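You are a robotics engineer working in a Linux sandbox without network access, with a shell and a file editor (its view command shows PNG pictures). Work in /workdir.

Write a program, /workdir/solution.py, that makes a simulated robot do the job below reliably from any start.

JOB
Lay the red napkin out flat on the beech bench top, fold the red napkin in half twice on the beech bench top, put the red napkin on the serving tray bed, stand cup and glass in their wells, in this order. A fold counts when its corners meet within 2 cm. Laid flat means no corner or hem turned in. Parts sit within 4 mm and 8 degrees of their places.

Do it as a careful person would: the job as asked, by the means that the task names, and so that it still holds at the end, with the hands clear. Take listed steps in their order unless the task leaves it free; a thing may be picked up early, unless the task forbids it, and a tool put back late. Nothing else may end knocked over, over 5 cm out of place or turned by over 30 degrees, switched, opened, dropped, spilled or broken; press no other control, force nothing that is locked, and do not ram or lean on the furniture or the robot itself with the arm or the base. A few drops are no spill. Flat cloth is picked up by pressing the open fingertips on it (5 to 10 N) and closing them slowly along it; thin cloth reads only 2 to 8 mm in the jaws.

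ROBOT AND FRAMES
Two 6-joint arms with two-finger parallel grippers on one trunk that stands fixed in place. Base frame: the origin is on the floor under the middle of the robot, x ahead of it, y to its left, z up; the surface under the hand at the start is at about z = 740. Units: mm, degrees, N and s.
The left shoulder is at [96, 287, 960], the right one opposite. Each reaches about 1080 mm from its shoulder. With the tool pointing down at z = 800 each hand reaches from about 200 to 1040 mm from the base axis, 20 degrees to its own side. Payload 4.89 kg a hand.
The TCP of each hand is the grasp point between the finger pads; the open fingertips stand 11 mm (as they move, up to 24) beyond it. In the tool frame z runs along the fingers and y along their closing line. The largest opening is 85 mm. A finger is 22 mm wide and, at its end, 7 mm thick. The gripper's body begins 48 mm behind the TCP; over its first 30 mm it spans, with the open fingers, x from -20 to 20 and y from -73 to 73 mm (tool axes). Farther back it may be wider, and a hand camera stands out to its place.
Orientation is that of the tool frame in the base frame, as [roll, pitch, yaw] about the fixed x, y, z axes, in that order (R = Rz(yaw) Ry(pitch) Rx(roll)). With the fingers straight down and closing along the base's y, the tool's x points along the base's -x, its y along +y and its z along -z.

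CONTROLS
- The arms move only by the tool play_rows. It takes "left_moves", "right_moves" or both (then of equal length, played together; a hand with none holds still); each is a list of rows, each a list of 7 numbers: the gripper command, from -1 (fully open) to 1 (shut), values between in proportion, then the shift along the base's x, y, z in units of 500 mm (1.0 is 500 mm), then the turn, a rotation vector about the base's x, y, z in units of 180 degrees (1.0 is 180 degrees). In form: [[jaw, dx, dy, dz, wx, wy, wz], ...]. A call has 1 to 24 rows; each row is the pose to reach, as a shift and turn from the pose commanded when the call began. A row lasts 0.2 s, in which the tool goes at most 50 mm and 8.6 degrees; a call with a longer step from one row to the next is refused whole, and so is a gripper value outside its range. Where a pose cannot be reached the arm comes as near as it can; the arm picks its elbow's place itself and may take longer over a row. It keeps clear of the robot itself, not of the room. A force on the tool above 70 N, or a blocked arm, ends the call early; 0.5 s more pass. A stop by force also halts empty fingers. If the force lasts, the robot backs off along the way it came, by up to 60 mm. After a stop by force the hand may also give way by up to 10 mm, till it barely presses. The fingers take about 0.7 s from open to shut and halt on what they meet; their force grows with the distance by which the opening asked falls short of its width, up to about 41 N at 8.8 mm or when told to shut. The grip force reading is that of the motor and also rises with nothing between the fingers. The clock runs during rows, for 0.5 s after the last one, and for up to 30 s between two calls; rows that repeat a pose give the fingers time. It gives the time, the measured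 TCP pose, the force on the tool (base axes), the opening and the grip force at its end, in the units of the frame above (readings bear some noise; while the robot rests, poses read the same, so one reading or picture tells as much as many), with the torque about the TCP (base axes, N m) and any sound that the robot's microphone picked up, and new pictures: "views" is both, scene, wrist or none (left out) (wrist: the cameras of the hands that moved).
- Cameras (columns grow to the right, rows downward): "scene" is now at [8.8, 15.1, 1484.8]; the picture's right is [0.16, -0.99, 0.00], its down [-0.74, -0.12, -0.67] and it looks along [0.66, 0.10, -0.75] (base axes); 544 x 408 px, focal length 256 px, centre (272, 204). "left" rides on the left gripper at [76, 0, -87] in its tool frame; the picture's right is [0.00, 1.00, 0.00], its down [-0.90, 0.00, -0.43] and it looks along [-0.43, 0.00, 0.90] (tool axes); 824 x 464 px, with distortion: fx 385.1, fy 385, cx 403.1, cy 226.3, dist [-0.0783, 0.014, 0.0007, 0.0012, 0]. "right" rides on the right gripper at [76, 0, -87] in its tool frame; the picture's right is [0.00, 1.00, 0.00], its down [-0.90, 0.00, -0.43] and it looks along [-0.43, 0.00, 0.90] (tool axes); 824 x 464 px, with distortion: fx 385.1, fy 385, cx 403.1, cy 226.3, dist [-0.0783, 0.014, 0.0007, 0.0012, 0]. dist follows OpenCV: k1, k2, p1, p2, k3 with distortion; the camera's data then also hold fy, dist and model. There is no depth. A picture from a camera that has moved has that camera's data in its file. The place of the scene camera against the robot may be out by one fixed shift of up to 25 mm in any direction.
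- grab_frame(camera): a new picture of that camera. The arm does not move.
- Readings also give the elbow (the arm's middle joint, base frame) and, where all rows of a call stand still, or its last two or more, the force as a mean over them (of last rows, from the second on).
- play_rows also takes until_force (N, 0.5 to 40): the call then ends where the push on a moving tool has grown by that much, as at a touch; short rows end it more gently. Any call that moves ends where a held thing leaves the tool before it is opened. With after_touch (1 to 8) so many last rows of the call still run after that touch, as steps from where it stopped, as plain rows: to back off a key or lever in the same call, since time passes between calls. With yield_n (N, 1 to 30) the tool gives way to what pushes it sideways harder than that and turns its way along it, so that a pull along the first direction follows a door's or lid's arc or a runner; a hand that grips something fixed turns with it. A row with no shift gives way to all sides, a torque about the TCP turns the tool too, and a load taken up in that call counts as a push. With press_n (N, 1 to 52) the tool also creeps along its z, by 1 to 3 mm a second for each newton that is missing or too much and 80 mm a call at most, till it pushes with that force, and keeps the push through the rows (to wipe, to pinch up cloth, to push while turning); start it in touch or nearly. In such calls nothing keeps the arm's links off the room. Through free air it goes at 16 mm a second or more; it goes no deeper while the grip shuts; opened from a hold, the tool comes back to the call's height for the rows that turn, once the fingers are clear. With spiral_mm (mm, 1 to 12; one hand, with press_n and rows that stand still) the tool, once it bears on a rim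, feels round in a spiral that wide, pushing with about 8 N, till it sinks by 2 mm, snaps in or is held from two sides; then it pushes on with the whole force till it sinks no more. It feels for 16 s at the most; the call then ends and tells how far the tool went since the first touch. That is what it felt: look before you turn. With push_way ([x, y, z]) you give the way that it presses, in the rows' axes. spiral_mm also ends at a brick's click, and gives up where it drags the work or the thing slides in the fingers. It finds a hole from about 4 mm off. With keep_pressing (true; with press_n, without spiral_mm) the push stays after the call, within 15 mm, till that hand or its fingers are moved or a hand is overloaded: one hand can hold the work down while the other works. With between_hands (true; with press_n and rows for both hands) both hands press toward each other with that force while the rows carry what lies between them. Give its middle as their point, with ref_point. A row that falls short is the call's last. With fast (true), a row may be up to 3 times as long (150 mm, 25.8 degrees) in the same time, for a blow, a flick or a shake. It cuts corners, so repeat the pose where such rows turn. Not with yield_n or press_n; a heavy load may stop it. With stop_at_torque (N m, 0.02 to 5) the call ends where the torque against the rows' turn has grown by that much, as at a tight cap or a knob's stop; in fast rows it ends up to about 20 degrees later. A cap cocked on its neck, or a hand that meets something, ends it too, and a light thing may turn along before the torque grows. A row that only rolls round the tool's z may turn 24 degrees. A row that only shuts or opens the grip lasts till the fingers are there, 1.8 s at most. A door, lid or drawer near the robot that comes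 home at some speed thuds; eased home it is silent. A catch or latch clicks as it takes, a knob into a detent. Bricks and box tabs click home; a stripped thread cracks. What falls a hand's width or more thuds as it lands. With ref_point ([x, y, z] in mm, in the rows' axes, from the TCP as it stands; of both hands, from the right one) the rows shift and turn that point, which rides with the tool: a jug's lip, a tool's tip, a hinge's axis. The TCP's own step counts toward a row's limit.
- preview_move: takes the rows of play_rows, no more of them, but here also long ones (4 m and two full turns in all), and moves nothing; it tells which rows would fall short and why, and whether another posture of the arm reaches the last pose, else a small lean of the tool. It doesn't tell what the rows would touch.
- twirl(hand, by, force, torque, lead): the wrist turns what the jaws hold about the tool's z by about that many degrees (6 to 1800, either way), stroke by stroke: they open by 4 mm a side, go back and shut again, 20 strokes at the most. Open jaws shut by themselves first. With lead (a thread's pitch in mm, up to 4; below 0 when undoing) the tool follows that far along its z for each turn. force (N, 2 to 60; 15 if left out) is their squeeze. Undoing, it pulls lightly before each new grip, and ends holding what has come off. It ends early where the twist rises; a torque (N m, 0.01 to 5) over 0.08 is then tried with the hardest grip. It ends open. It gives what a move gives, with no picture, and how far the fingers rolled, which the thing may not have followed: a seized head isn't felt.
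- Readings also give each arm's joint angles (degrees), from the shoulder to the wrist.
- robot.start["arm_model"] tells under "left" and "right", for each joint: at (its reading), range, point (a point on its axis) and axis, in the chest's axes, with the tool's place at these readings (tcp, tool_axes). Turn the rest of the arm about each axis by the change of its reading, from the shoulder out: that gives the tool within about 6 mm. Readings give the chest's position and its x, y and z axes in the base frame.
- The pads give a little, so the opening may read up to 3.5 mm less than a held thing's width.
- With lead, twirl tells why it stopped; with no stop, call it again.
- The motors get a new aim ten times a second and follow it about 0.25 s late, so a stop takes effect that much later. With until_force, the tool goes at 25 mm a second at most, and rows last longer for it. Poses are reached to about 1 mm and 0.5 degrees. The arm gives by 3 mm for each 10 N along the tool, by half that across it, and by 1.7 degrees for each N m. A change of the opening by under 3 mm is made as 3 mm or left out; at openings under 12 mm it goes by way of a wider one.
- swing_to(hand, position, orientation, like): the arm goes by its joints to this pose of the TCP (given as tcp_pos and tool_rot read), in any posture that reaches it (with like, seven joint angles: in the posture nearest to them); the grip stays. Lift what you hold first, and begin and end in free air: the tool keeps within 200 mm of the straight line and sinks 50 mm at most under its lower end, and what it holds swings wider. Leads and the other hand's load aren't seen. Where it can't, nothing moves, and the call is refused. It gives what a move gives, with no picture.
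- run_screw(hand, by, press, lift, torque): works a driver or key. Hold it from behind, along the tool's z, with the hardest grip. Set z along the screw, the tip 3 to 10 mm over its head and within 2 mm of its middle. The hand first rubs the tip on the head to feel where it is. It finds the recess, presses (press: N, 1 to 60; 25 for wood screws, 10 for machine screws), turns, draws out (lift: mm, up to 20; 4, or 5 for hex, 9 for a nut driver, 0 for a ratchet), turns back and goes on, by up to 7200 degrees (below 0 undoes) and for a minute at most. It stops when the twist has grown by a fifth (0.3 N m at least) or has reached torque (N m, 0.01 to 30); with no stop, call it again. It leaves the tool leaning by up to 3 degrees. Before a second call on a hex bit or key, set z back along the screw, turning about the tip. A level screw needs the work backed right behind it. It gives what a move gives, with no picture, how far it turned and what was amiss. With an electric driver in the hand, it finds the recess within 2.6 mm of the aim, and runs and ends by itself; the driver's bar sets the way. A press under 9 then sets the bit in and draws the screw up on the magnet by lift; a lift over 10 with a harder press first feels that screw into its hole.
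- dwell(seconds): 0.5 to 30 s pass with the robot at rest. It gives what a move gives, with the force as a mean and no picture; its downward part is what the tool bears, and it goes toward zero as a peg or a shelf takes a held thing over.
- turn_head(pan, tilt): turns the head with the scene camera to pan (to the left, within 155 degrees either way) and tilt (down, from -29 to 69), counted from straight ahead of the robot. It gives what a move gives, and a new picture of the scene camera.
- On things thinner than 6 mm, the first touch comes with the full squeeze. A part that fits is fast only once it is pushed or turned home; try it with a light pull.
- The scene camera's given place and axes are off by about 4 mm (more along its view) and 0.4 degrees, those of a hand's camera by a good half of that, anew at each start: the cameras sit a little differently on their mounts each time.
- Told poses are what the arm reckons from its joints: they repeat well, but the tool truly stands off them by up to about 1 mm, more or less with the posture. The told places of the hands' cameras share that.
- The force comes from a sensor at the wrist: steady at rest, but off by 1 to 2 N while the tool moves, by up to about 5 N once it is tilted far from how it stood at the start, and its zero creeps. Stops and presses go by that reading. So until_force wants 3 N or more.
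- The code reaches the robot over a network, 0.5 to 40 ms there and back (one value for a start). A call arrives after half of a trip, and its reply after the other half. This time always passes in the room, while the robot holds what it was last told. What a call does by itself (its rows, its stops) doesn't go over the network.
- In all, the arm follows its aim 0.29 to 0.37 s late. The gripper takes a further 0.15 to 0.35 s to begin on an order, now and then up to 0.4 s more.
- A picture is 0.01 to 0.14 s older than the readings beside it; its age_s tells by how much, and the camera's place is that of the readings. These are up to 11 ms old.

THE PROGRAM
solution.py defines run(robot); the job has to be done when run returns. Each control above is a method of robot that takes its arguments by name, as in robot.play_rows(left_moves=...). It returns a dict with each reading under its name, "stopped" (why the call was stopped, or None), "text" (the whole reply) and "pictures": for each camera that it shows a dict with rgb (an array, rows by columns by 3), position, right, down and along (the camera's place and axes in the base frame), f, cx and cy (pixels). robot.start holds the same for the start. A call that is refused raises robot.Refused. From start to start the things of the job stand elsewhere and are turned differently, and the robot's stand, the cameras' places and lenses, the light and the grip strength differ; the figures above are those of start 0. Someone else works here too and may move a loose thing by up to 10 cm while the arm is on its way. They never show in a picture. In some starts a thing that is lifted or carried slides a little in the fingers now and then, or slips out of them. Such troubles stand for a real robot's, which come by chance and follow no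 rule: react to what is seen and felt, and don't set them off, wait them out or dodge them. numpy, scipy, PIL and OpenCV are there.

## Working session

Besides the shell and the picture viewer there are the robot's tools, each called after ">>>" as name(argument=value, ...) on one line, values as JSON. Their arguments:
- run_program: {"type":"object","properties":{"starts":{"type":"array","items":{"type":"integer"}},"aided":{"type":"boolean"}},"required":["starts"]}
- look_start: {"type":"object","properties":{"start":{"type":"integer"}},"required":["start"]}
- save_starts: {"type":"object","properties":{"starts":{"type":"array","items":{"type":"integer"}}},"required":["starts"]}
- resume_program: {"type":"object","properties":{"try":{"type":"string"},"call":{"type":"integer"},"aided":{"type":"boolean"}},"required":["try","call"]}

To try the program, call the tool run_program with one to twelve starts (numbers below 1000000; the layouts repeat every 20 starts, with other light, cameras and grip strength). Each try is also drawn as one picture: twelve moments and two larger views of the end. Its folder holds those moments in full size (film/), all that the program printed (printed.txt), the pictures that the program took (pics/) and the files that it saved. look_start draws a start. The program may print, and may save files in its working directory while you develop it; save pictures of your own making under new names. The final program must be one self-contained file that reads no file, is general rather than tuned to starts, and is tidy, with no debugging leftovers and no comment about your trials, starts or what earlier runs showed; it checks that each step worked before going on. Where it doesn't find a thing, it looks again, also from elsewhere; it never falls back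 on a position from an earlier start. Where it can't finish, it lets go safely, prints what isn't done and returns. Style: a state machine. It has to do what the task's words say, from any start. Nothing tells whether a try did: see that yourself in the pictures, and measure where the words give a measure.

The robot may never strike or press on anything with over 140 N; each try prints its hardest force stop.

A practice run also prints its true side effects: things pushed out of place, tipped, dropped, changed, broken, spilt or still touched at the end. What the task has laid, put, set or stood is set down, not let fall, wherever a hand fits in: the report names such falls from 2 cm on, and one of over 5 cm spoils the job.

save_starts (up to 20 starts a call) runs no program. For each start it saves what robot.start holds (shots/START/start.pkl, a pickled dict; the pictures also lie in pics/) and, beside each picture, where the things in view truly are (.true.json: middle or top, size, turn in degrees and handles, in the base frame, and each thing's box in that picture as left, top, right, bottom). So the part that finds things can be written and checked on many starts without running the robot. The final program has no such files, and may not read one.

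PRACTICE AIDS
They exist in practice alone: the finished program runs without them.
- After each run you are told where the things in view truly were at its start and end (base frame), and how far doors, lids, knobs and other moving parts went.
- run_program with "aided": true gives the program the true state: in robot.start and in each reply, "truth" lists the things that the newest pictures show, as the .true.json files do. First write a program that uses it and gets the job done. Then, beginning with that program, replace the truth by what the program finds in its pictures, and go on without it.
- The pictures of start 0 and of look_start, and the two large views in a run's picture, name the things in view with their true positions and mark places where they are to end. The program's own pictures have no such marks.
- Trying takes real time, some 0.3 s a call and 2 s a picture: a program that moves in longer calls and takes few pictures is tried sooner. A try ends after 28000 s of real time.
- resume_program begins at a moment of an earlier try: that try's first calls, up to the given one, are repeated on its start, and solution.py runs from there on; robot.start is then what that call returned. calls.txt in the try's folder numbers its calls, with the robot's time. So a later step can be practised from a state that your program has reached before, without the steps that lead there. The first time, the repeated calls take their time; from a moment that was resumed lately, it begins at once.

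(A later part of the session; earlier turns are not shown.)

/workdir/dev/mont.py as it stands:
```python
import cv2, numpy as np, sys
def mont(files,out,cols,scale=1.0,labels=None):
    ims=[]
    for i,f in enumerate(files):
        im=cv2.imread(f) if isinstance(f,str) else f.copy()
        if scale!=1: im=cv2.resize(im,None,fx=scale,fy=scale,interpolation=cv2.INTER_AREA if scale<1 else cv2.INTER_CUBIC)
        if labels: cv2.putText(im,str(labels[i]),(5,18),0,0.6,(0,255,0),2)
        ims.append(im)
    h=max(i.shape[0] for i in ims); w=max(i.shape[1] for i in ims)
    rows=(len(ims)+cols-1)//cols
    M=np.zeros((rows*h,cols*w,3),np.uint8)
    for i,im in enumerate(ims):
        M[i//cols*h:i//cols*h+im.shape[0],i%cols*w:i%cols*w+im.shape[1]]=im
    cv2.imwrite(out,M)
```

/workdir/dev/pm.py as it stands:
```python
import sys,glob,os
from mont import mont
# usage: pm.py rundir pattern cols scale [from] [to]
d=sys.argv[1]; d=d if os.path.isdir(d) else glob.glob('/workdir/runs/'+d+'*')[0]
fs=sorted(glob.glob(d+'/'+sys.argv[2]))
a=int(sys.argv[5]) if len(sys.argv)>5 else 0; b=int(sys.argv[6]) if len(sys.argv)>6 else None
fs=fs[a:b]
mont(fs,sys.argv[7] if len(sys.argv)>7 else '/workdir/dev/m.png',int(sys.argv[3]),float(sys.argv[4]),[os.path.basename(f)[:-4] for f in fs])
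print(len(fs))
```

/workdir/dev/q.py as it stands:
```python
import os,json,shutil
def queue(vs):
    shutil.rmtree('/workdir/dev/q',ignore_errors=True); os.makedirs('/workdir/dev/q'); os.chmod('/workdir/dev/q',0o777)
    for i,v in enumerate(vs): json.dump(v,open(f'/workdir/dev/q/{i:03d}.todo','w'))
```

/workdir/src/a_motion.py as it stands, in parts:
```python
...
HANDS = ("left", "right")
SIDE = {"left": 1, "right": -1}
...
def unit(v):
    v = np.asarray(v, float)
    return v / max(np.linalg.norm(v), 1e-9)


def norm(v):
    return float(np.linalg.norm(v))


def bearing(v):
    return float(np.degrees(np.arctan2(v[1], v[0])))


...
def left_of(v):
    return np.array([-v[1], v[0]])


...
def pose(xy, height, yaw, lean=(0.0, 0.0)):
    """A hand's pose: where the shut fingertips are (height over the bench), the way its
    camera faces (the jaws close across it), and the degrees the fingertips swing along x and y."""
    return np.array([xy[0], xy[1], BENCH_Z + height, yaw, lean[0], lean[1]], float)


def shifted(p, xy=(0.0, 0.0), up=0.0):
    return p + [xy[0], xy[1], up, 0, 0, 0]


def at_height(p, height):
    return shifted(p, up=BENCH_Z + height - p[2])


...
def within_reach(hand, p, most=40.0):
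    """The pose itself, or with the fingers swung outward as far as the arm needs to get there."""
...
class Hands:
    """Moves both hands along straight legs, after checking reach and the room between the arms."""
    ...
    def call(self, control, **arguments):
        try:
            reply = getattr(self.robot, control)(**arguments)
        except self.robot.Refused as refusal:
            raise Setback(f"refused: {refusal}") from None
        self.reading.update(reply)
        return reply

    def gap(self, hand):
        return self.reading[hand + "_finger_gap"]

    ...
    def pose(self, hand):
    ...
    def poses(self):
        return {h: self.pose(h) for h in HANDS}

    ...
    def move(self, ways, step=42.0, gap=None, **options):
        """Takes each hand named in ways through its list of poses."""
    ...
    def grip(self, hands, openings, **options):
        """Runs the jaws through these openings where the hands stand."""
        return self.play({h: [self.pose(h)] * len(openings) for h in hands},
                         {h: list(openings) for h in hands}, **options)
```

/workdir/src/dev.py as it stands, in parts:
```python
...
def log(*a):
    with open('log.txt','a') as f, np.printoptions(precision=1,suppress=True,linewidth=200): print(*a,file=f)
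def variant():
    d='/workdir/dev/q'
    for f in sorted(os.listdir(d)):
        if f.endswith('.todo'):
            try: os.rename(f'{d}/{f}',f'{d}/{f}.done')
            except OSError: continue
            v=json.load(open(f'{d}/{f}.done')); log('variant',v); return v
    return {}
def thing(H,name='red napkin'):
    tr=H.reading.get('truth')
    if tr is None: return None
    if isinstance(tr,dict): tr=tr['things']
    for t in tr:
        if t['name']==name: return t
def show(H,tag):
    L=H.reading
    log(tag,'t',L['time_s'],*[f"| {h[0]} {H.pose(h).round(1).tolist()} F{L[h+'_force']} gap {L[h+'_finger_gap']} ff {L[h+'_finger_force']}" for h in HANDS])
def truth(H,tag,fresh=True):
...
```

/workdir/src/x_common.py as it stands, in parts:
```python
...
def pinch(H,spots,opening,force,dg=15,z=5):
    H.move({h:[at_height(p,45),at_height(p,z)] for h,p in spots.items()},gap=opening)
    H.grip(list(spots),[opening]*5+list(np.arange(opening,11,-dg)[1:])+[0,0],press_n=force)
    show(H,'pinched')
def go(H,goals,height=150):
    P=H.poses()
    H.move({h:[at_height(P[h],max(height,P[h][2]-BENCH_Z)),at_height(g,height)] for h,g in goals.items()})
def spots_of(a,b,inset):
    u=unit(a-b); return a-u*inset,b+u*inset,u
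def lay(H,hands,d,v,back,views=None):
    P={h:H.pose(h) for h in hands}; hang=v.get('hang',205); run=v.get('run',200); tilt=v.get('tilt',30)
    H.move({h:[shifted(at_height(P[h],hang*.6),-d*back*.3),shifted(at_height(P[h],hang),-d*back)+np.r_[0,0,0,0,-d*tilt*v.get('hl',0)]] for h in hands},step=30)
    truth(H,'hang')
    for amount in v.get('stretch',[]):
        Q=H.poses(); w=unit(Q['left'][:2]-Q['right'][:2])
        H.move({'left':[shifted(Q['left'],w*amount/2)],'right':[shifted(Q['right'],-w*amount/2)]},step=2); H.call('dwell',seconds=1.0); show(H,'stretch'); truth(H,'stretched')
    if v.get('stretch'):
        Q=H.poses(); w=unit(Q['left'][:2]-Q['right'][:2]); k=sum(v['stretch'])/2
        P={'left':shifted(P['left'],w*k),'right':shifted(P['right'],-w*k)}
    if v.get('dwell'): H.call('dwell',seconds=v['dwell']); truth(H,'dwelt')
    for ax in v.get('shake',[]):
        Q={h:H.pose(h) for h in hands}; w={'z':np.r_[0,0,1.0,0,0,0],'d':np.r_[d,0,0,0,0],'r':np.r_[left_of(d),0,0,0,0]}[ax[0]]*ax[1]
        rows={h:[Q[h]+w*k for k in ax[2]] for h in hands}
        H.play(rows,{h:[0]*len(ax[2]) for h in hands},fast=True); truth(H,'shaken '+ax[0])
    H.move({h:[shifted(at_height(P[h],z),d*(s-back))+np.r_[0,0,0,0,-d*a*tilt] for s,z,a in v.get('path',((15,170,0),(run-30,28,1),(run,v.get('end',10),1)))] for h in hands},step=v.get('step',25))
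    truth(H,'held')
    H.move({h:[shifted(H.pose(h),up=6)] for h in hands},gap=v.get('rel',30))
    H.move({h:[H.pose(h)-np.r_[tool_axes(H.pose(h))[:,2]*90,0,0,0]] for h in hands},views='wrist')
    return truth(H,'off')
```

```bash
cd /workdir; grep -h -i 'open' runs/010_start9/log.txt | head -5 | cut -c1-220;  python3 - <<'EOF'
import glob,re,numpy as np,ast
seen=set()
for f in sorted(glob.glob('runs/*/log.txt')):
    for l in open(f):
        m=re.search(r'(\[\[[-\d., \[\]]+\]\])',l); o=re.search(r'\b(0\.9\d?|0\.8[5-9]|1\.0)\b',l)
        if not m or not o: continue
        try: oc=np.array(ast.literal_eval(m.group(1)),float)
        except Exception: continue
        if oc.shape!=(4,3): continue
        k=tuple((oc[:,:2]//6).ravel())
        if k in seen: continue
        seen.add(k)
        d=lambda i,j: round(float(np.linalg.norm(oc[i]-oc[j])))
        print(f[5:16],l[:12].strip(),o.group(1),'sides',d(0,1),d(1,2),d(2,3),d(3,0),'diag',d(0,2),d(1,3),'z',oc[:,2].tolist(), l[l.find('top'):][:10].strip())
EOF
```

```text
005_start9/ end t 58.8 r 0.85 sides 301 346 303 305 diag 424 462 z [741.0, 741.0, 741.0, 741.0] 
006_start9/ laid t 80.5 0.93 sides 327 357 326 355 diag 494 472 z [741.0, 744.0, 741.0, 741.0] 
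006_start9/ end t 86.2 r 0.96 sides 341 347 338 355 diag 496 481 z [741.0, 741.0, 741.0, 741.0] 
007_start9/ pinched t 93 0.93 sides 330 333 320 355 diag 480 467 z [741.0, 741.0, 740.0, 741.0] 
012_start10 laid t 41.9 1.0 sides 220 295 293 222 diag 411 304 z [753.0, 741.0, 757.0, 740.0] 
012_start10 laid t 81.8 0.97 sides 356 338 349 308 diag 494 461 z [754.0, 755.0, 741.0, 741.0] 
012_start10 pinched t 86 0.93 sides 339 334 358 298 diag 473 467 z [741.0, 742.0, 741.0, 742.0] 
012_start22 laid t 40.3 0.89 sides 284 346 357 304 diag 476 432 z [745.0, 741.0, 741.0, 741.0] 
012_start22 pinched t 46 0.86 sides 259 343 327 318 diag 466 414 z [741.0, 740.0, 743.0, 741.0] 
012_start22 laid t 73.3 0.92 sides 288 347 357 339 diag 495 442 z [754.0, 741.0, 741.0, 751.0] 
012_start22 pinched t 81 0.88 sides 268 351 336 336 diag 486 424 z [740.0, 741.0, 741.0, 740.0] 
012_start29 laid t 93.0 0.98 sides 335 340 339 352 diag 490 476 z [750.0, 756.0, 754.0, 741.0] 
012_start29 pinched t 97 0.9 sides 310 328 300 356 diag 466 450 z [746.0, 755.0, 741.0, 741.0] 
012_start89 laid t 47.5 0.89 sides 317 352 342 325 diag 493 450 z [757.0, 741.0, 741.0, 752.0] 
012_start89 pinched t 57 0.87 sides 316 349 316 323 diag 484 436 z [761.0, 742.0, 744.0, 751.0] 
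012_start89 laid t 67.9 0.95 sides 340 356 324 329 diag 502 451 z [741.0, 754.0, 754.0, 741.0] 
012_start89 pinched t 73 0.9 sides 310 348 305 330 diag 491 421 z [741.0, 741.0, 746.0, 741.0] 
```

```bash
cd /workdir; cat src/x_p2.py; cat runs/019_start9/log.txt | cut -c1-220
```

```text
def run(robot):
    v=variant(); H=Hands(robot); oc=truth(H,'start')[:,:2]
    A=(oc[1]+oc[2])/2; B=(oc[0]+oc[3])/2; M=(A+B)/2; u=unit(A-B); d=left_of(u)
    H.move({'left':[pose([650,450],200,0)]})
    for t in v['tests']:
        p=pose(oc[3]+d*t['at'][1]+u*t['at'][0],0,bearing(d)); s=u*t['by'][0]+d*t['by'][1]
        go(H,{'right':p},40)
        H.move({'right':[at_height(p,6)]},gap=0)
        if t['force']:
            H.grip(['right'],[0]*6,press_n=t['force']); show(H,'pressed')
            H.move({'right':[shifted(H.pose('right'),s)]},step=3,press_n=t['force']); show(H,'slid')
        else:
            H.move({'right':[at_height(p,t['z'])]*2}); show(H,'low')
            H.move({'right':[shifted(at_height(p,t['z']),s)]},step=3); show(H,'slid')
        H.move({'right':[at_height(H.pose('right'),40)]}); o=truth(H,str(t))[:,:2]; log('   moved',(o-oc).tolist()); oc=o
variant {'tests': [{'at': [22, 22], 'by': [0, -12], 'force': 0, 'z': 4}, {'at': [22, 22], 'by': [-12, 0], 'force': 2}, {'at': [22, 22], 'by': [0, -12], 'force': 2}, {'at': [22, 22], 'by': [12, 0], 'force': 6}, {'at': [22
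T start t 119.0 [[481, 13, 741], [836, 31, 748], [847, 34, 742], [496, 10, 747]] open 0.52 top 759.0 pairs [ 12.9  16.4 366.6]
low t 125.7 | l [649.9, 450.2, 940.2, -0.0, 0.1, -0.2] F[-0.3, 0.0, -0.1] gap 30.1 ff 0.0 | r [517.0, 33.3, 744.2, 93.4, -0.1, -0.1] F[0.3, -0.2, 0.6] gap 0.0 ff 31.9
slid t 127.4 | l [649.9, 450.2, 940.2, -0.0, 0.1, -0.2] F[-0.6, 0.0, -0.1] gap 30.1 ff 0.1 | r [517.5, 21.8, 743.4, 93.4, 0.5, 0.1] F[0.1, 0.3, 0.3] gap 0.0 ff 31.0
T {'at': [22, 22], 'by': [0, -12], 'force': 0, 'z': 4} t 128.2 [[481, 13, 741], [836, 31, 748], [847, 34, 742], [499, 8, 747]] open 0.52 top 759.0 pairs [ 12.9  19.6 366.6]
   moved [[0.0, 0.0], [0.0, 0.0], [0.0, 0.0], [3.0, -2.0]]
pressed t 132.0 | l [649.9, 450.2, 940.2, -0.0, 0.1, -0.2] F[-0.2, 0.2, -0.1] gap 30.1 ff 0.0 | r [520.1, 31.6, 742.8, 93.4, 0.0, -0.1] F[0.4, -0.2, 0.8] gap 0.0 ff 32.0
slid t 133.5 | l [649.8, 450.2, 940.2, -0.0, 0.1, -0.2] F[-0.2, -0.2, -0.2] gap 30.1 ff 0.1 | r [508.6, 30.3, 742.3, 93.4, 0.0, -0.1] F[1.3, 0.0, 2.5] gap 0.0 ff 32.0
T {'at': [22, 22], 'by': [-12, 0], 'force': 2} t 134.3 [[473, 13, 741], [830, 28, 749], [840, 31, 742], [487, 8, 744]] open 0.52 top 759.0 pairs [ 12.6  15.2 367.4]
   moved [[-8.0, 0.0], [-6.0, -3.0], [-7.0, -3.0], [-12.0, 0.0]]
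pressed t 138.1 | l [649.9, 450.2, 940.2, -0.0, 0.1, -0.2] F[-0.1, 0.2, -0.3] gap 30.1 ff 0.1 | r [508.1, 31.2, 743.8, 93.4, 0.0, -0.1] F[0.1, -0.4, 0.7] gap 0.0 ff 32.2
slid t 139.8 | l [649.8, 450.2, 940.3, -0.0, 0.1, -0.2] F[-0.2, 0.3, -0.2] gap 30.1 ff 0.0 | r [508.6, 19.1, 742.2, 93.4, -0.0, -0.0] F[-0.1, 0.6, 3.1] gap 0.0 ff 31.7
T {'at': [22, 22], 'by': [0, -12], 'force': 2} t 140.7 [[474, 1, 742], [830, 28, 749], [840, 32, 742], [488, -3, 745]] open 0.53 top 757.0 pairs [ 12.8  14.9 367.3]
   moved [[1.0, -12.0], [0.0, 0.0], [0.0, 1.0], [1.0, -11.0]]
pressed t 144.5 | l [649.8, 450.2, 940.3, -0.0, 0.1, -0.2] F[-0.4, 0.1, -0.3] gap 30.1 ff 0.0 | r [509.0, 20.3, 742.4, 93.4, 0.0, -0.1] F[-0.7, -0.9, 5.7] gap 0.0 ff 32.1
slid t 146.1 | l [649.8, 450.2, 940.3, -0.0, 0.1, -0.2] F[-0.3, 0.0, -0.2] gap 30.1 ff 0.1 | r [520.3, 21.5, 742.2, 93.4, 0.0, -0.1] F[-1.4, -0.3, 5.9] gap 0.0 ff 32.3
T {'at': [22, 22], 'by': [12, 0], 'force': 6} t 147.0 [[477, 2, 742], [830, 28, 749], [840, 32, 742], [491, -2, 745]] open 0.52 top 757.0 pairs [ 12.8  14.9 364.2]
   moved [[3.0, 1.0], [0.0, 0.0], [0.0, 0.0], [3.0, 1.0]]
pressed t 150.8 | l [649.8, 450.2, 940.3, -0.0, 0.1, -0.2] F[-0.4, 0.4, -0.1] gap 30.1 ff 0.1 | r [512.1, 21.3, 742.3, 93.4, -0.1, 0.4] F[-0.7, -0.7, 5.3] gap 0.0 ff 32.5
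slid t 152.4 | l [649.8, 450.2, 940.3, -0.0, 0.1, -0.2] F[-0.5, 0.4, 0.0] gap 30.1 ff 0.0 | r [511.5, 33.4, 742.5, 93.4, -0.1, 0.3] F[0.3, -2.1, 6.1] gap 0.0 ff 32.5
T {'at': [22, 22], 'by': [0, 12], 'force': 6} t 153.3 [[474, 12, 742], [830, 28, 749], [840, 32, 742], [488, 7, 745]] open 0.52 top 758.0 pairs [ 12.8  15.2 366.5]
   moved [[-3.0, 10.0], [0.0, 0.0], [0.0, 0.0], [-3.0, 9.0]]
pressed t 157.1 | l [649.8, 450.2, 940.4, -0.0, 0.2, -0.2] F[-0.3, 0.0, 0.0] gap 30.1 ff 0.1 | r [516.0, 39.2, 741.9, 93.4, 0.0, -0.1] F[-1.9, -1.8, 12.2] gap 0.0 ff 31.0
slid t 158.6 | l [649.8, 450.2, 940.3, -0.0, 0.1, -0.2] F[-0.4, 0.1, -0.2] gap 30.1 ff 0.1 | r [506.1, 38.4, 742.1, 93.4, 0.4, 0.0] F[3.7, -0.1, 11.0] gap 0.0 ff 32.3
T {'at': [30, 30], 'by': [-12, 0], 'force': 12} t 159.4 [[464, 12, 741], [821, 23, 749], [831, 26, 742], [478, 7, 744]] open 0.53 top 758.0 pairs [ 12.6  15.2 367.3]
   moved [[-10.0, 0.0], [-9.0, -5.0], [-9.0, -6.0], [-10.0, 0.0]]
pressed t 163.2 | l [649.6, 450.2, 940.5, -0.0, 0.2, -0.2] F[-0.1, 0.3, -0.3] gap 30.1 ff 0.1 | r [507.8, 38.7, 742.0, 93.4, 0.2, -0.1] F[-2.5, -2.8, 19.4] gap 0.0 ff 32.3
slid t 164.9 | l [649.7, 450.2, 940.4, -0.0, 0.2, -0.2] F[-0.2, 0.4, -0.3] gap 30.1 ff 0.0 | r [508.9, 29.7, 741.9, 93.5, 0.6, 0.5] F[-0.8, 4.8, 19.3] gap 0.0 ff 32.2
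T {'at': [30, 30], 'by': [0, -12], 'force': 20} t 165.7 [[466, 1, 741], [822, 23, 749], [832, 27, 742], [480, -4, 744]] open 0.53 top 757.0 pairs [ 12.8  15.2 366.9]
   moved [[2.0, -11.0], [1.0, 0.0], [1.0, 1.0], [2.0, -11.0]]
low t 168.7 | l [649.8, 450.2, 940.2, -0.0, 0.1, -0.2] F[-0.6, 0.1, 0.2] gap 30.1 ff 0.0 | r [494.2, 12.7, 742.7, 93.4, 0.3, 0.1] F[0.6, -0.5, 1.1] gap 0.0 ff 32.1
slid t 170.4 | l [649.9, 450.2, 940.2, -0.0, 0.1, -0.2] F[-0.5, 0.1, -0.1] gap 30.1 ff 0.1 | r [482.6, 10.4, 742.8, 93.4, -0.1, -0.0] F[1.1, -0.1, 0.5] gap 0.0 ff 31.8
T {'at': [15, 15], 'by': [-12, 0], 'force': 0, 'z': 3} t 171.2 [[456, 1, 741], [813, 18, 749], [823, 21, 742], [470, -5, 744]] open 0.53 top 757.0 pairs [ 12.6  15.5 367.5]
   moved [[-10.0, 0.0], [-9.0, -5.0], [-9.0, -6.0], [-10.0, -1.0]]
```

```bash
cd /workdir/src; cat > x_f4.py <<'EOF'
def quad(H,tag):
    oc=truth(H,tag); d=lambda i,j: round(norm(oc[i]-oc[j]))
    log('    sides',d(0,1),d(1,2),d(2,3),d(3,0),'diag',d(0,2),d(1,3)); return oc[:,:2]
def run(robot):
    v=variant(); H=Hands(robot); oc=quad(H,'start')
    H.move({'right':[pose([500,-200],250,0)]})
    for pull in v['pulls']:
        a,b,u=spots_of(oc[1],oc[3],28)
        sp={'left':pose(a,0,bearing(u)),'right':pose(b,0,bearing(u))}
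        go(H,sp,60); H.move({h:[at_height(p,4)] for h,p in sp.items()},gap=0)
        H.grip(HANDS,[0]*5,press_n=4); P=H.poses()
        H.move({'left':[shifted(P['left'],u*pull/2)],'right':[shifted(P['right'],-u*pull/2)]},step=2,press_n=4); show(H,'pulled'); quad(H,'held')
        H.move({h:[at_height(H.pose(h),60)] for h in HANDS}); oc=quad(H,'free')
    far,near,u=spots_of((oc[1]+oc[2])/2,(oc[0]+oc[3])/2,14); d=left_of(u)*v['d1']
    sp={'left':pose(far,0,bearing(u)),'right':pose(near,0,bearing(u))}
    go(H,sp)
    pinch(H,sp,44,9)
    oc=lay(H,HANDS,d,v,110)[:,:2]
    H.move({'left':[pose([550,520],250,0)],'right':[pose(oc.mean(0)+d*40,260,0,(-10,0))]},gap=85,views='wrist')
EOF
cat a_motion.py dev.py x_common.py x_f4.py > ../solution.py; cd ../dev; python3 -c "
from q import queue
P=[[30,190,0],[100,140,0],[205,28,1],[230,10,1]]
queue([dict(d1=1,tilt=20,path=P,pulls=[10,8])])"
```

```text
(no output)
```

>>> resume_program(try="006_start9", call=30, aided=true)

```text
start 9: the program crashed; ended at 120 s after 19 calls; force stops 0; side effects: et napkin is still touched; picture: runs/030_start9/film.png
truly, at the start (base frame, mm): red napkin middle [718.0, -240.0, 748.0], its own corners [[676.0, -117.0, 741.0], [771.0, -291.0, 758.0], [730.0, -193.0, 755.0], [845.0, -234.0, 749.0]], 36% lying open; beech bench top top [730.0, 200.0, 740.0], turned 90.0 degrees; serving tray bed top [629.0, 534.0, 746.0], turned 112.0 degrees; serving tray middle [590.0, 518.0, 747.0], turned 112.0 degrees; orange demitasse cup middle [486.0, -177.0, 767.0], turned 161.0 degrees; small water glass middle [481.0, -285.0, 778.0], turned 95.0 degrees; almond cookie box middle [435.0, -470.0, 759.0], turned -3.0 degrees; shipping label middle [675.0, -525.0,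 815.0], turned -90.0 degrees
truly, at the end (base frame, mm): red napkin middle [668.0, 88.0, 742.0], its own corners [[469.0, 238.0, 741.0], [827.0, 266.0, 741.0], [852.0, -51.0, 741.0], [500.0, -80.0, 741.0]], 91% lying open; beech bench top top [730.0, 200.0, 740.0], turned 90.0 degrees; serving tray bed top [629.0, 534.0, 746.0], turned 112.0 degrees; serving tray middle [590.0, 518.0, 747.0], turned 112.0 degrees; orange demitasse cup middle [486.0, -177.0, 767.0], turned 161.0 degrees; small water glass middle [481.0, -285.0, 778.0], turned 95.0 degrees
Traceback (most recent call last):
  File "solution.py", line 328, in run
    oc=lay(H,HANDS,d,v,110)[:,:2]
       ~~~^^^^^^^^^^^^^^^^^
  File "solution.py", line 293, in lay
    H.move({h:[shifted(at_height(P[h],hang*.6),-d*back*.3),shifted(at_height(P[h],hang),-d*back)+np.r_[0,0,0,0,-d*tilt*v.get('hl',0)]] for h in hands},step=30)
    ~~~~~~^^^^^^^^^^^^^^^^^^^^^^^^^^^^^^^^^^^^^^^^^^^^^^^^^^^^^^^^^^^^^^^^^^^^^^^^^^^^^^^^^^^^^^^^^^^^^^^^^^^^^^^^^^^^^^^^^^^^^^^^^^^^^^^^^^^^^^^^^^^^^^^^^^^^^
  File "solution.py", line 243, in move
    raise Setback("the way is out of reach or too near the other arm")
<run_path>.Setback: the way is out of reach or too near the other arm
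```

```bash
cd /workdir/dev; for r in 030; do cat ../runs/${r}_start9/log.txt | cut -c1-250; done
```

```text
variant {'d1': 1, 'tilt': 20, 'path': [[30, 190, 0], [100, 140, 0], [205, 28, 1], [230, 10, 1]], 'pulls': [10, 8]}
T start t 86.2 [[473, 258, 741], [814, 275, 741], [844, -71, 741], [507, -95, 741]] open 0.96 top 755.0 pairs [337.9 341.4 495.9]
    sides 341 347 338 355 diag 496 481
pulled t 95.3 | l [799.0, 257.1, 741.1, 50.2, -0.2, 0.1] F[-0.9, -1.1, 4.8] gap 0.0 ff 34.1 | r [522.2, -77.4, 741.8, 50.4, 0.4, 0.2] F[1.0, 0.9, 2.8] gap 0.0 ff 29.7
T held t 95.3 [[472, 257, 741], [827, 280, 741], [847, -70, 742], [502, -99, 741]] open 0.98 top 750.0 pairs [346.2 350.6 499.3]
    sides 356 351 346 357 diag 498 499
T free t 96.3 [[472, 257, 741], [826, 280, 741], [847, -69, 742], [503, -97, 741]] open 0.97 top 750.0 pairs [345.1 349.6 496.9]
    sides 355 350 345 355 diag 497 496
pulled t 101.4 | l [810.7, 261.5, 741.1, 49.3, 0.1, 0.1] F[-0.9, -0.7, 3.2] gap 0.0 ff 33.7 | r [518.8, -78.0, 741.8, 49.4, -0.2, 0.1] F[1.0, 0.4, 3.0] gap 0.0 ff 30.4
T held t 101.4 [[472, 257, 741], [830, 282, 741], [849, -68, 742], [500, -99, 741]] open 0.99 top 749.0 pairs [350.4 350.5 504. ]
    sides 359 351 350 357 diag 498 504
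T free t 102.5 [[472, 257, 741], [827, 282, 741], [849, -68, 742], [501, -98, 741]] open 0.98 top 749.0 pairs [349.3 350.7 500.7]
    sides 356 351 349 356 diag 498 501
pinched t 119.6 | l [825.5, 106.1, 741.3, 4.7, 0.3, 0.1] F[0.1, -0.7, 9.9] gap 4.5 ff 4.7 | r [501.2, 81.5, 741.7, 4.6, 0.5, 0.2] F[-1.7, 0.7, 9.1] gap 2.4 ff 4.4
NOT FREE {'left': array([825.5, 106.1, 741.3,   4.7,   0.3,   0.1]), 'right': array([501.2,  81.5, 741.7,   4.6,   0.5,   0.2])} {'left': [array([828.1,  73.2, 863. ,   4.7,   0.3,   0.1]), array([834.1,  -3.6, 945. ,   4.7,   0.3,   0.1])], 'right':
```

```bash
cd /workdir/src; tail -2 ../runs/030_start9/calls.txt; python3 - <<'EOF'
s=open('x_common.py').read()
s=s.replace("def lay(H,hands,d,v,back,views=None):\n","def lay(H,hands,d,v,back,views=None):\n    mv=H.move\n    H.move=lambda ways,**k: mv({h:[within_reach(h,p) for p in w] for h,w in ways.items()},**k)\n")
open('x_common.py','w').write(s)
EOF
cat > x_f5.py <<'EOF'
def run(robot):
    v=variant(); H=Hands(robot); P=H.poses(); u=unit(P['left'][:2]-P['right'][:2]); d=left_of(u)
    oc=lay(H,HANDS,d,v,110)[:,:2]
    H.move({'left':[pose([550,520],250,0)],'right':[pose(oc.mean(0)+d*87+[40,0],260,0,(-10,0))]},gap=85,views='wrist')
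EOF
cat a_motion.py dev.py x_common.py x_f5.py > ../solution.py; cd ../dev; python3 -c "
from q import queue
P=[[30,190,0],[100,140,0],[205,28,1],[230,10,1]]
queue([dict(d1=1,tilt=20,path=P)])"
```

```text
48 106.7 s play_rows
49 119.6 s play_rows
```

>>> resume_program(try="030_start9", call=49, aided=true)

```text
start 9: the program ran to its end; ended at 132 s after 8 calls; force stops 0; side effects: none; picture: runs/031_start9/film.png
truly, at the start (base frame, mm): red napkin middle [718.0, -240.0, 748.0], its own corners [[676.0, -117.0, 741.0], [771.0, -291.0, 758.0], [730.0, -193.0, 755.0], [845.0, -234.0, 749.0]], 36% lying open; beech bench top top [730.0, 200.0, 740.0], turned 90.0 degrees; serving tray bed top [629.0, 534.0, 746.0], turned 112.0 degrees; serving tray middle [590.0, 518.0, 747.0], turned 112.0 degrees; orange demitasse cup middle [486.0, -177.0, 767.0], turned 161.0 degrees; small water glass middle [481.0, -285.0, 778.0], turned 95.0 degrees; almond cookie box middle [435.0, -470.0, 759.0], turned -3.0 degrees; shipping label middle [675.0, -525.0, 815.0], turned -90.0 degrees
truly, at the end (base frame, mm): red napkin middle [664.0, 138.0, 742.0], its own corners [[483.0, 44.0, 741.0], [842.0, 73.0, 743.0], [845.0, 69.0, 743.0], [493.0, 38.0, 743.0]], 52% lying open; beech bench top top [730.0, 200.0, 740.0], turned 90.0 degrees; serving tray bed top [629.0, 534.0, 746.0], turned 112.0 degrees; serving tray middle [590.0, 518.0, 747.0], turned 112.0 degrees; orange demitasse cup middle [486.0, -177.0, 767.0], turned 161.0 degrees
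```

```bash
cd /workdir/dev; for r in 031; do cat ../runs/${r}_start9/log.txt | cut -c1-250; done; tail -1 ../runs/031_start9/calls.txt; python3 pm.py 031 'pics/*right.png' 2 0.9 -2
```

```text
variant {'d1': 1, 'tilt': 20, 'path': [[30, 190, 0], [100, 140, 0], [205, 28, 1], [230, 10, 1]]}
T hang t 122.1 [[492, -51, 783], [839, 3, 773], [843, 5, 781], [500, -47, 779]] open 0.1 top 954.0 pairs [  9.2   9.8 355.4]
T held t 125.8 [[483, 44, 741], [842, 73, 743], [845, 69, 743], [493, 38, 743]] open 0.52 top 763.0 pairs [  5.   11.8 362.9]
T off t 129.4 [[483, 44, 741], [842, 73, 743], [845, 69, 743], [493, 38, 743]] open 0.52 top 755.0 pairs [  5.   11.8 362.9]
57 132.3 s play_rows
2
```

View /workdir/dev/m.png

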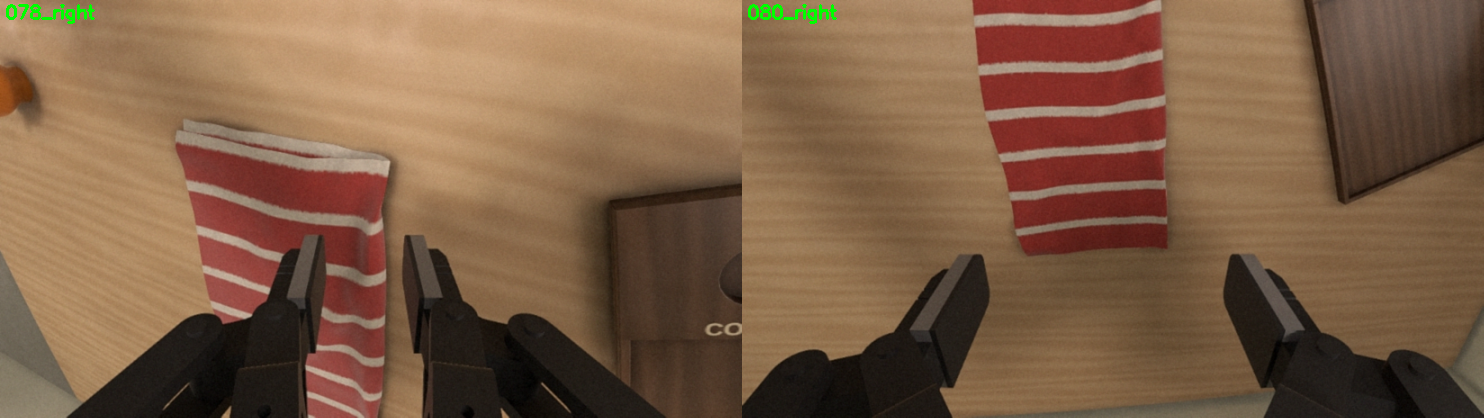

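```bash
cd /workdir/src; cat a_motion.py dev.py x_common.py x_f2.py > ../solution.py; cd ../dev; python3 -c "
from q import queue
P=[[30,190,0.6],[130,135,0.6],[240,28,1],[265,10,1]]
queue([dict(ina=18,inb=26,d2=-1,gap2=44,tilt=25,path=P,back=130,hl=0.6),dict(ina=14,inb=18,d2=-1,gap2=44,tilt=25,path=P,back=130,hl=0.6)])"
```

```text
(no output)
```

>>> resume_program(try="031_start9", call=57, aided=true)

```text
start 9: the program ran to its end; ended at 158 s after 15 calls; force stops 0; side effects: none; picture: runs/032_start9/film.png
truly, at the start (base frame, mm): red napkin middle [718.0, -240.0, 748.0], its own corners [[676.0, -117.0, 741.0], [771.0, -291.0, 758.0], [730.0, -193.0, 755.0], [845.0, -234.0, 749.0]], 36% lying open; beech bench top top [730.0, 200.0, 740.0], turned 90.0 degrees; serving tray bed top [629.0, 534.0, 746.0], turned 112.0 degrees; serving tray middle [590.0, 518.0, 747.0], turned 112.0 degrees; orange demitasse cup middle [486.0, -177.0, 767.0], turned 161.0 degrees; small water glass middle [481.0, -285.0, 778.0], turned 95.0 degrees; almond cookie box middle [435.0, -470.0, 759.0], turned -3.0 degrees; shipping label middle [675.0, -525.0, 815.0], turned -90.0 degrees
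truly, at the end (base frame, mm): red napkin middle [591.0, 128.0, 745.0], its own corners [[674.0, 61.0, 741.0], [693.0, 49.0, 744.0], [682.0, 39.0, 744.0], [639.0, 56.0, 743.0]], 27% lying open; beech bench top top [730.0, 200.0, 740.0], turned 90.0 degrees; serving tray bed top [629.0, 534.0, 746.0], turned 112.0 degrees; serving tray middle [590.0, 518.0, 747.0], turned 112.0 degrees; orange demitasse cup middle [486.0, -177.0, 767.0], turned 161.0 degrees; small water glass middle [481.0, -285.0, 778.0], turned 95.0 degrees
```

>>> resume_program(try="031_start9", call=57, aided=true)

```text
start 9: the program ran to its end; ended at 158 s after 15 calls; force stops 0; side effects: none; picture: runs/033_start9/film.png
truly, at the start (base frame, mm): red napkin middle [718.0, -240.0, 748.0], its own corners [[676.0, -117.0, 741.0], [771.0, -291.0, 758.0], [730.0, -193.0, 755.0], [845.0, -234.0, 749.0]], 36% lying open; beech bench top top [730.0, 200.0, 740.0], turned 90.0 degrees; serving tray bed top [629.0, 534.0, 746.0], turned 112.0 degrees; serving tray middle [590.0, 518.0, 747.0], turned 112.0 degrees; orange demitasse cup middle [486.0, -177.0, 767.0], turned 161.0 degrees; small water glass middle [481.0, -285.0, 778.0], turned 95.0 degrees; almond cookie box middle [435.0, -470.0, 759.0], turned -3.0 degrees; shipping label middle [675.0, -525.0, 815.0], turned -90.0 degrees
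truly, at the end (base frame, mm): red napkin middle [615.0, 166.0, 747.0], its own corners [[737.0, 173.0, 741.0], [736.0, 133.0, 748.0], [690.0, 46.0, 741.0], [687.0, 79.0, 741.0]], 34% lying open; beech bench top top [730.0, 200.0, 740.0], turned 90.0 degrees; serving tray bed top [629.0, 534.0, 746.0], turned 112.0 degrees; serving tray middle [590.0, 518.0, 747.0], turned 112.0 degrees; orange demitasse cup middle [486.0, -177.0, 767.0], turned 161.0 degrees; small water glass middle [481.0, -285.0, 778.0], turned 95.0 degrees
```

```bash
cd /workdir/dev; for r in 032 033; do cat ../runs/${r}_start9/log.txt | cut -c1-250; done; python3 - <<'EOF'
import glob
from mont import mont
f=[]
for r in ('032','033'):
    g=sorted(glob.glob(f'../runs/{r}_start9/pics/*t.png')); f+= [g[-6],g[-5],g[-1]]
mont(f,'m.png',3,0.7)
EOF
```

```text
variant {'ina': 18, 'inb': 26, 'd2': -1, 'gap2': 44, 'tilt': 25, 'path': [[30, 190, 0.6], [130, 135, 0.6], [240, 28, 1], [265, 10, 1]], 'back': 130, 'hl': 0.6}
T start t 132.3 [[483, 44, 741], [842, 73, 743], [845, 69, 743], [493, 38, 743]] open 0.52 top 755.0 pairs [  5.   11.8 362.9]
pinched t 144.0 | l [652.8, 212.8, 741.4, -85.1, 0.3, -0.3] F[-0.7, -1.0, 10.2] gap 1.6 ff 42.0 | r [664.4, 82.8, 742.7, 95.2, 0.7, 0.3] F[-0.3, 1.2, 10.8] gap 6.1 ff 28.0
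T hang t 146.8 [[795, 82, 776], [806, 75, 771], [802, 69, 782], [795, 65, 790]] open 0.08 top 955.0 pairs [11.4 13.2 24.1]
T held t 150.7 [[672, 62, 741], [691, 49, 744], [680, 39, 744], [638, 56, 742]] open 0.26 top 765.0 pairs [14.9 23.2 53.5]
T off t 153.5 [[674, 61, 741], [693, 49, 744], [682, 39, 744], [639, 56, 743]] open 0.27 top 773.0 pairs [14.9 22.7 54.5]
variant {'ina': 14, 'inb': 18, 'd2': -1, 'gap2': 44, 'tilt': 25, 'path': [[30, 190, 0.6], [130, 135, 0.6], [240, 28, 1], [265, 10, 1]], 'back': 130, 'hl': 0.6}
T start t 132.3 [[483, 44, 741], [842, 73, 743], [845, 69, 743], [493, 38, 743]] open 0.52 top 755.0 pairs [  5.   11.8 362.9]
pinched t 144.2 | l [652.8, 216.7, 741.4, -85.2, 0.4, -0.3] F[-2.9, 0.8, 11.0] gap 1.6 ff 42.0 | r [664.7, 74.8, 742.8, 95.1, -0.0, 0.3] F[-1.7, 0.7, 9.7] gap 1.9 ff 42.2
T hang t 147.1 [[797, 169, 741], [829, 142, 742], [804, 59, 783], [786, 83, 775]] open 0.12 top 954.0 pairs [ 31.   41.9 118. ]
T held t 151.0 [[737, 173, 741], [736, 134, 749], [690, 46, 741], [687, 79, 741]] open 0.33 top 770.0 pairs [ 33.1  39.8 135.4]
T off t 153.8 [[737, 173, 741], [736, 133, 748], [690, 46, 741], [687, 79, 741]] open 0.34 top 772.0 pairs [ 33.1  40.6 135.4]
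```

View /workdir/dev/m.png

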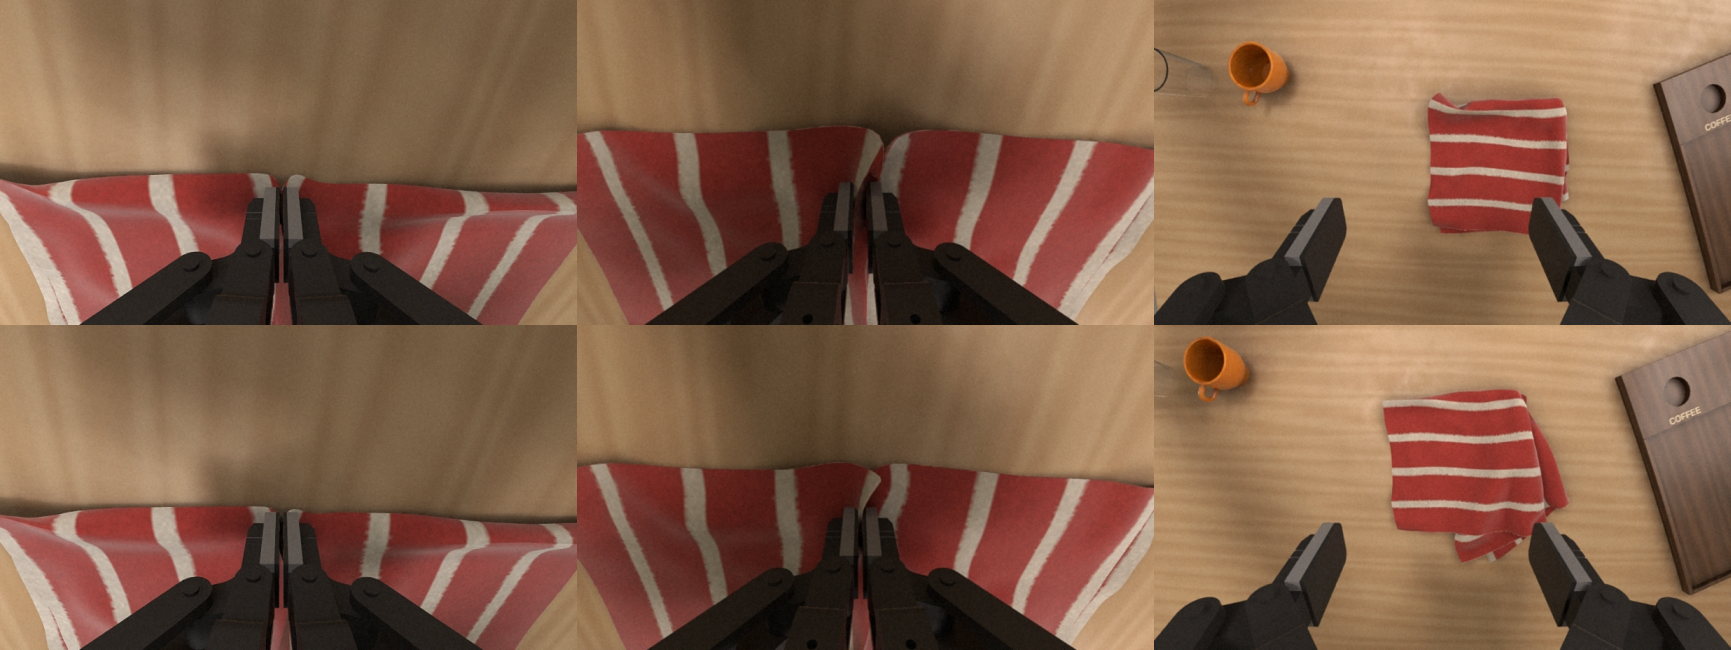

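```bash
cd /workdir/src; cat > x_g1.py <<'EOF'
def run(robot):
    v=variant(); H=Hands(robot); oc=truth(H,'start')
    H.move({'right':[pose([500,-100],200,0)]})
    for op,c,w,force,dg in v['tests']:
        A=(oc[1]+oc[2])[:2]/2; B=(oc[0]+oc[3])[:2]/2; u=unit(A-B); d=left_of(u)
        sp={'left':within_reach('left',pose(A-u*c+d*w,0,bearing(u)-90)),'right':pose(B+u*c+d*w,0,bearing(u)-90)}
        go(H,sp,60)
        H.move({h:[at_height(p,5)] for h,p in sp.items()},gap=op)
        H.grip(HANDS,[op]*5+list(np.arange(op,11,-dg)[1:])+[0,0,0,0],press_n=force); g0=[H.gap(h) for h in HANDS]
        H.move({h:[at_height(p,90)] for h,p in sp.items()},step=25); H.call('grab_frame',camera='scene'); n=np.array(thing(H)['own_corners'])
        g1=[H.gap(h) for h in HANDS]
        H.move({'left':[shifted(at_height(sp['left'],8),u*op/2)],'right':[shifted(at_height(sp['right'],8),-u*op/2)]},step=25)
        H.move({h:[shifted(H.pose(h),up=5)] for h in HANDS},gap=op*0.6);H.move({h:[shifted(H.pose(h),up=50)] for h in HANDS})
        H.call('grab_frame',camera='scene'); o=np.array(thing(H)['own_corners'])
        log((op,c,w,force,dg),'gap',g0,g1,'z up far',n[[1,2],2]-740,'near',n[[0,3],2]-740,'| offs before',(oc[1]-oc[2])[:2],(oc[0]-oc[3])[:2],'after',(o[1]-o[2])[:2],(o[0]-o[3])[:2],'z',o[:,2]-740,'len',round(norm(o[0]-o[1])),round(norm(o[3]-o[2])))
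        oc=o
EOF
cat a_motion.py dev.py x_common.py x_g1.py > ../solution.py; cd ../dev; python3 -c "
from q import queue
queue([dict(tests=[(44,31,20,10,15),(44,31,20,10,15),(44,31,20,5,15),(44,31,26,15,15)]),dict(tests=[(72,45,20,10,15),(72,45,20,10,15),(72,45,20,5,15),(60,45,20,10,15)])])"
```

```text
(no output)
```

>>> resume_program(try="031_start9", call=57, aided=true)

```text
start 9: the program crashed; ended at 153 s after 8 calls; force stops 0; side effects: et napkin is still touched; picture: runs/034_start9/film.png
truly, at the start (base frame, mm): red napkin middle [718.0, -240.0, 748.0], its own corners [[676.0, -117.0, 741.0], [771.0, -291.0, 758.0], [730.0, -193.0, 755.0], [845.0, -234.0, 749.0]], 36% lying open; beech bench top top [730.0, 200.0, 740.0], turned 90.0 degrees; serving tray bed top [629.0, 534.0, 746.0], turned 112.0 degrees; serving tray middle [590.0, 518.0, 747.0], turned 112.0 degrees; orange demitasse cup middle [486.0, -177.0, 767.0], turned 161.0 degrees; small water glass middle [481.0, -285.0, 778.0], turned 95.0 degrees; almond cookie box middle [435.0, -470.0, 759.0], turned -3.0 degrees; shipping label middle [675.0, -525.0, 815.0], turned -90.0 degrees
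truly, at the end (base frame, mm): red napkin middle [705.0, 120.0, 746.0], its own corners [[538.0, 6.0, 742.0], [854.0, 78.0, 741.0], [854.0, 70.0, 747.0], [559.0, 47.0, 741.0]], 41% lying open; beech bench top top [730.0, 200.0, 740.0], turned 90.0 degrees; serving tray bed top [629.0, 534.0, 746.0], turned 112.0 degrees; serving tray middle [590.0, 518.0, 747.0], turned 112.0 degrees; orange demitasse cup middle [486.0, -177.0, 767.0], turned 161.0 degrees; small water glass middle [481.0, -285.0, 778.0], turned 95.0 degrees
Traceback (most recent call last):
  File "solution.py", line 324, in run
    H.move({'left':[shifted(at_height(sp['left'],8),u*op/2)],'right':[shifted(at_height(sp['right'],8),-u*op/2)]},step=25)
    ~~~~~~^^^^^^^^^^^^^^^^^^^^^^^^^^^^^^^^^^^^^^^^^^^^^^^^^^^^^^^^^^^^^^^^^^^^^^^^^^^^^^^^^^^^^^^^^^^^^^^^^^^^^^^^^^^^^^^^
  File "solution.py", line 246, in move
    return self.play(rows, gaps, **options)
           ~~~~~~~~~^^^^^^^^^^^^^^^^^^^^^^^
  File "solution.py", line 233, in play
    raise Setback(f"stopped: {reply['stopped']}")
<run_path>.Setback: stopped: stopped in row 4 (right hand): the held thing left the tool; the commanded pose is now the measured one
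```

>>> resume_program(try="031_start9", call=57, aided=true)

```text
start 9: the program crashed; ended at 154 s after 8 calls; force stops 0; side effects: et napkin is still touched; picture: runs/035_start9/film.png
truly, at the start (base frame, mm): red napkin middle [718.0, -240.0, 748.0], its own corners [[676.0, -117.0, 741.0], [771.0, -291.0, 758.0], [730.0, -193.0, 755.0], [845.0, -234.0, 749.0]], 36% lying open; beech bench top top [730.0, 200.0, 740.0], turned 90.0 degrees; serving tray bed top [629.0, 534.0, 746.0], turned 112.0 degrees; serving tray middle [590.0, 518.0, 747.0], turned 112.0 degrees; orange demitasse cup middle [486.0, -177.0, 767.0], turned 161.0 degrees; small water glass middle [481.0, -285.0, 778.0], turned 95.0 degrees; almond cookie box middle [435.0, -470.0, 759.0], turned -3.0 degrees; shipping label middle [675.0, -525.0, 815.0], turned -90.0 degrees
truly, at the end (base frame, mm): red napkin middle [697.0, 117.0, 747.0], its own corners [[535.0, 7.0, 743.0], [849.0, 76.0, 740.0], [846.0, 67.0, 743.0], [550.0, 35.0, 742.0]], 41% lying open; beech bench top top [730.0, 200.0, 740.0], turned 90.0 degrees; serving tray bed top [629.0, 534.0, 746.0], turned 112.0 degrees; serving tray middle [590.0, 518.0, 747.0], turned 112.0 degrees; orange demitasse cup middle [486.0, -177.0, 767.0], turned 161.0 degrees; small water glass middle [481.0, -285.0, 778.0], turned 95.0 degrees
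Traceback (most recent call last):
  File "solution.py", line 324, in run
    H.move({'left':[shifted(at_height(sp['left'],8),u*op/2)],'right':[shifted(at_height(sp['right'],8),-u*op/2)]},step=25)
    ~~~~~~^^^^^^^^^^^^^^^^^^^^^^^^^^^^^^^^^^^^^^^^^^^^^^^^^^^^^^^^^^^^^^^^^^^^^^^^^^^^^^^^^^^^^^^^^^^^^^^^^^^^^^^^^^^^^^^^
  File "solution.py", line 246, in move
    return self.play(rows, gaps, **options)
           ~~~~~~~~~^^^^^^^^^^^^^^^^^^^^^^^
  File "solution.py", line 233, in play
    raise Setback(f"stopped: {reply['stopped']}")
<run_path>.Setback: stopped: stopped in row 4 (right hand): the held thing left the tool; the commanded pose is now the measured one
```

```bash
cd /workdir/dev; for r in 034 035; do cat ../runs/${r}_start9/log.txt | cut -c1-250; done
```

```text
variant {'tests': [[44, 31, 20, 10, 15], [44, 31, 20, 10, 15], [44, 31, 20, 5, 15], [44, 31, 26, 15, 15]]}
T start t 132.3 [[483, 44, 741], [842, 73, 743], [845, 69, 743], [493, 38, 743]] open 0.52 top 755.0 pairs [  5.   11.8 362.9]
variant {'tests': [[72, 45, 20, 10, 15], [72, 45, 20, 10, 15], [72, 45, 20, 5, 15], [60, 45, 20, 10, 15]]}
T start t 132.3 [[483, 44, 741], [842, 73, 743], [845, 69, 743], [493, 38, 743]] open 0.52 top 755.0 pairs [  5.   11.8 362.9]
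```

```bash
cd /workdir/src; cat > x_g1.py <<'EOF'
def run(robot):
    v=variant(); H=Hands(robot); oc=truth(H,'start')
    H.move({'right':[pose([500,-100],200,0)]})
    for k,(op,c,w,force,dg) in enumerate(v['tests']):
        A=(oc[1]+oc[2])[:2]/2; B=(oc[0]+oc[3])[:2]/2; u=unit(A-B); d=left_of(u)
        h=HANDS[k%2]; ids=[1,2] if k%2==0 else [0,3]; inward=-u if k%2==0 else u; C=A if k%2==0 else B
        p=within_reach(h,pose(C+inward*c+d*w,0,bearing(u)-90))
        go(H,{h:p},60)
        H.move({h:[at_height(p,5)]},gap=op)
        H.grip([h],[op]*5+list(np.arange(op,11,-dg)[1:])+[0,0,0,0],press_n=force); g0=H.gap(h)
        H.move({h:[shifted(at_height(p,110),inward*30)]},step=25); H.call('grab_frame',camera='scene'); n=np.array(thing(H)['own_corners'])
        g1=H.gap(h); H.call('grab_frame',camera=h)
        H.move({h:[shifted(at_height(p,8),-inward*op/2)]},step=25)
        H.move({h:[shifted(H.pose(h),up=5)]},gap=op*0.6);H.move({h:[shifted(H.pose(h),up=50),shifted(H.pose(h),[0,200*SIDE[h]],up=100)]})
        H.call('grab_frame',camera='scene'); o=np.array(thing(H)['own_corners']); i,j=ids
        log((op,c,w,force,dg),h[0],'gap',g0,g1,'z up',n[ids,2]-740,'| offs before',(oc[i]-oc[j])[:2],'up',(n[i]-n[j])[:2],'after',(o[i]-o[j])[:2],'z',o[ids,2]-740,'len',round(norm(o[0]-o[1])),round(norm(o[3]-o[2])))
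        oc=o
EOF
cat a_motion.py dev.py x_common.py x_g1.py > ../solution.py; cd ../dev; python3 -c "
from q import queue
queue([dict(tests=[(44,31,20,10,15)]*4+[(44,31,20,5,15)]*2),dict(tests=[(72,45,20,10,15)]*4+[(60,45,20,10,15)]*2)])"
```

```text
(no output)
```

>>> resume_program(try="031_start9", call=57, aided=true)

```text
start 9: the program ran to its end; ended at 253 s after 62 calls; force stops 0; side effects: none; picture: runs/036_start9/film.png
truly, at the start (base frame, mm): red napkin middle [718.0, -240.0, 748.0], its own corners [[676.0, -117.0, 741.0], [771.0, -291.0, 758.0], [730.0, -193.0, 755.0], [845.0, -234.0, 749.0]], 36% lying open; beech bench top top [730.0, 200.0, 740.0], turned 90.0 degrees; serving tray bed top [629.0, 534.0, 746.0], turned 112.0 degrees; serving tray middle [590.0, 518.0, 747.0], turned 112.0 degrees; orange demitasse cup middle [486.0, -177.0, 767.0], turned 161.0 degrees; small water glass middle [481.0, -285.0, 778.0], turned 95.0 degrees; almond cookie box middle [435.0, -470.0, 759.0], turned -3.0 degrees; shipping label middle [675.0, -525.0, 815.0], turned -90.0 degrees
truly, at the end (base frame, mm): red napkin middle [659.0, 71.0, 748.0], its own corners [[539.0, -9.0, 741.0], [816.0, 22.0, 746.0], [805.0, 18.0, 742.0], [515.0, -26.0, 741.0]], 39% lying open; beech bench top top [730.0, 200.0, 740.0], turned 90.0 degrees; serving tray middle [590.0, 518.0, 747.0], turned 112.0 degrees; orange demitasse cup middle [486.0, -177.0, 767.0], turned 161.0 degrees; small water glass middle [481.0, -285.0, 778.0], turned 95.0 degrees; almond cookie box middle [435.0, -470.0, 759.0], turned -3.0 degrees; sugar cube box middle [558.0, -520.0, 755.0], turned -87.0 degrees; shipping label middle [675.0, -525.0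, 815.0], turned -90.0 degrees; label feeder middle [705.0, -525.0, 777.0], turned -90.0 degrees; ground coffee pack middle [435.0, -565.0, 760.0], turned 2.0 degrees
```

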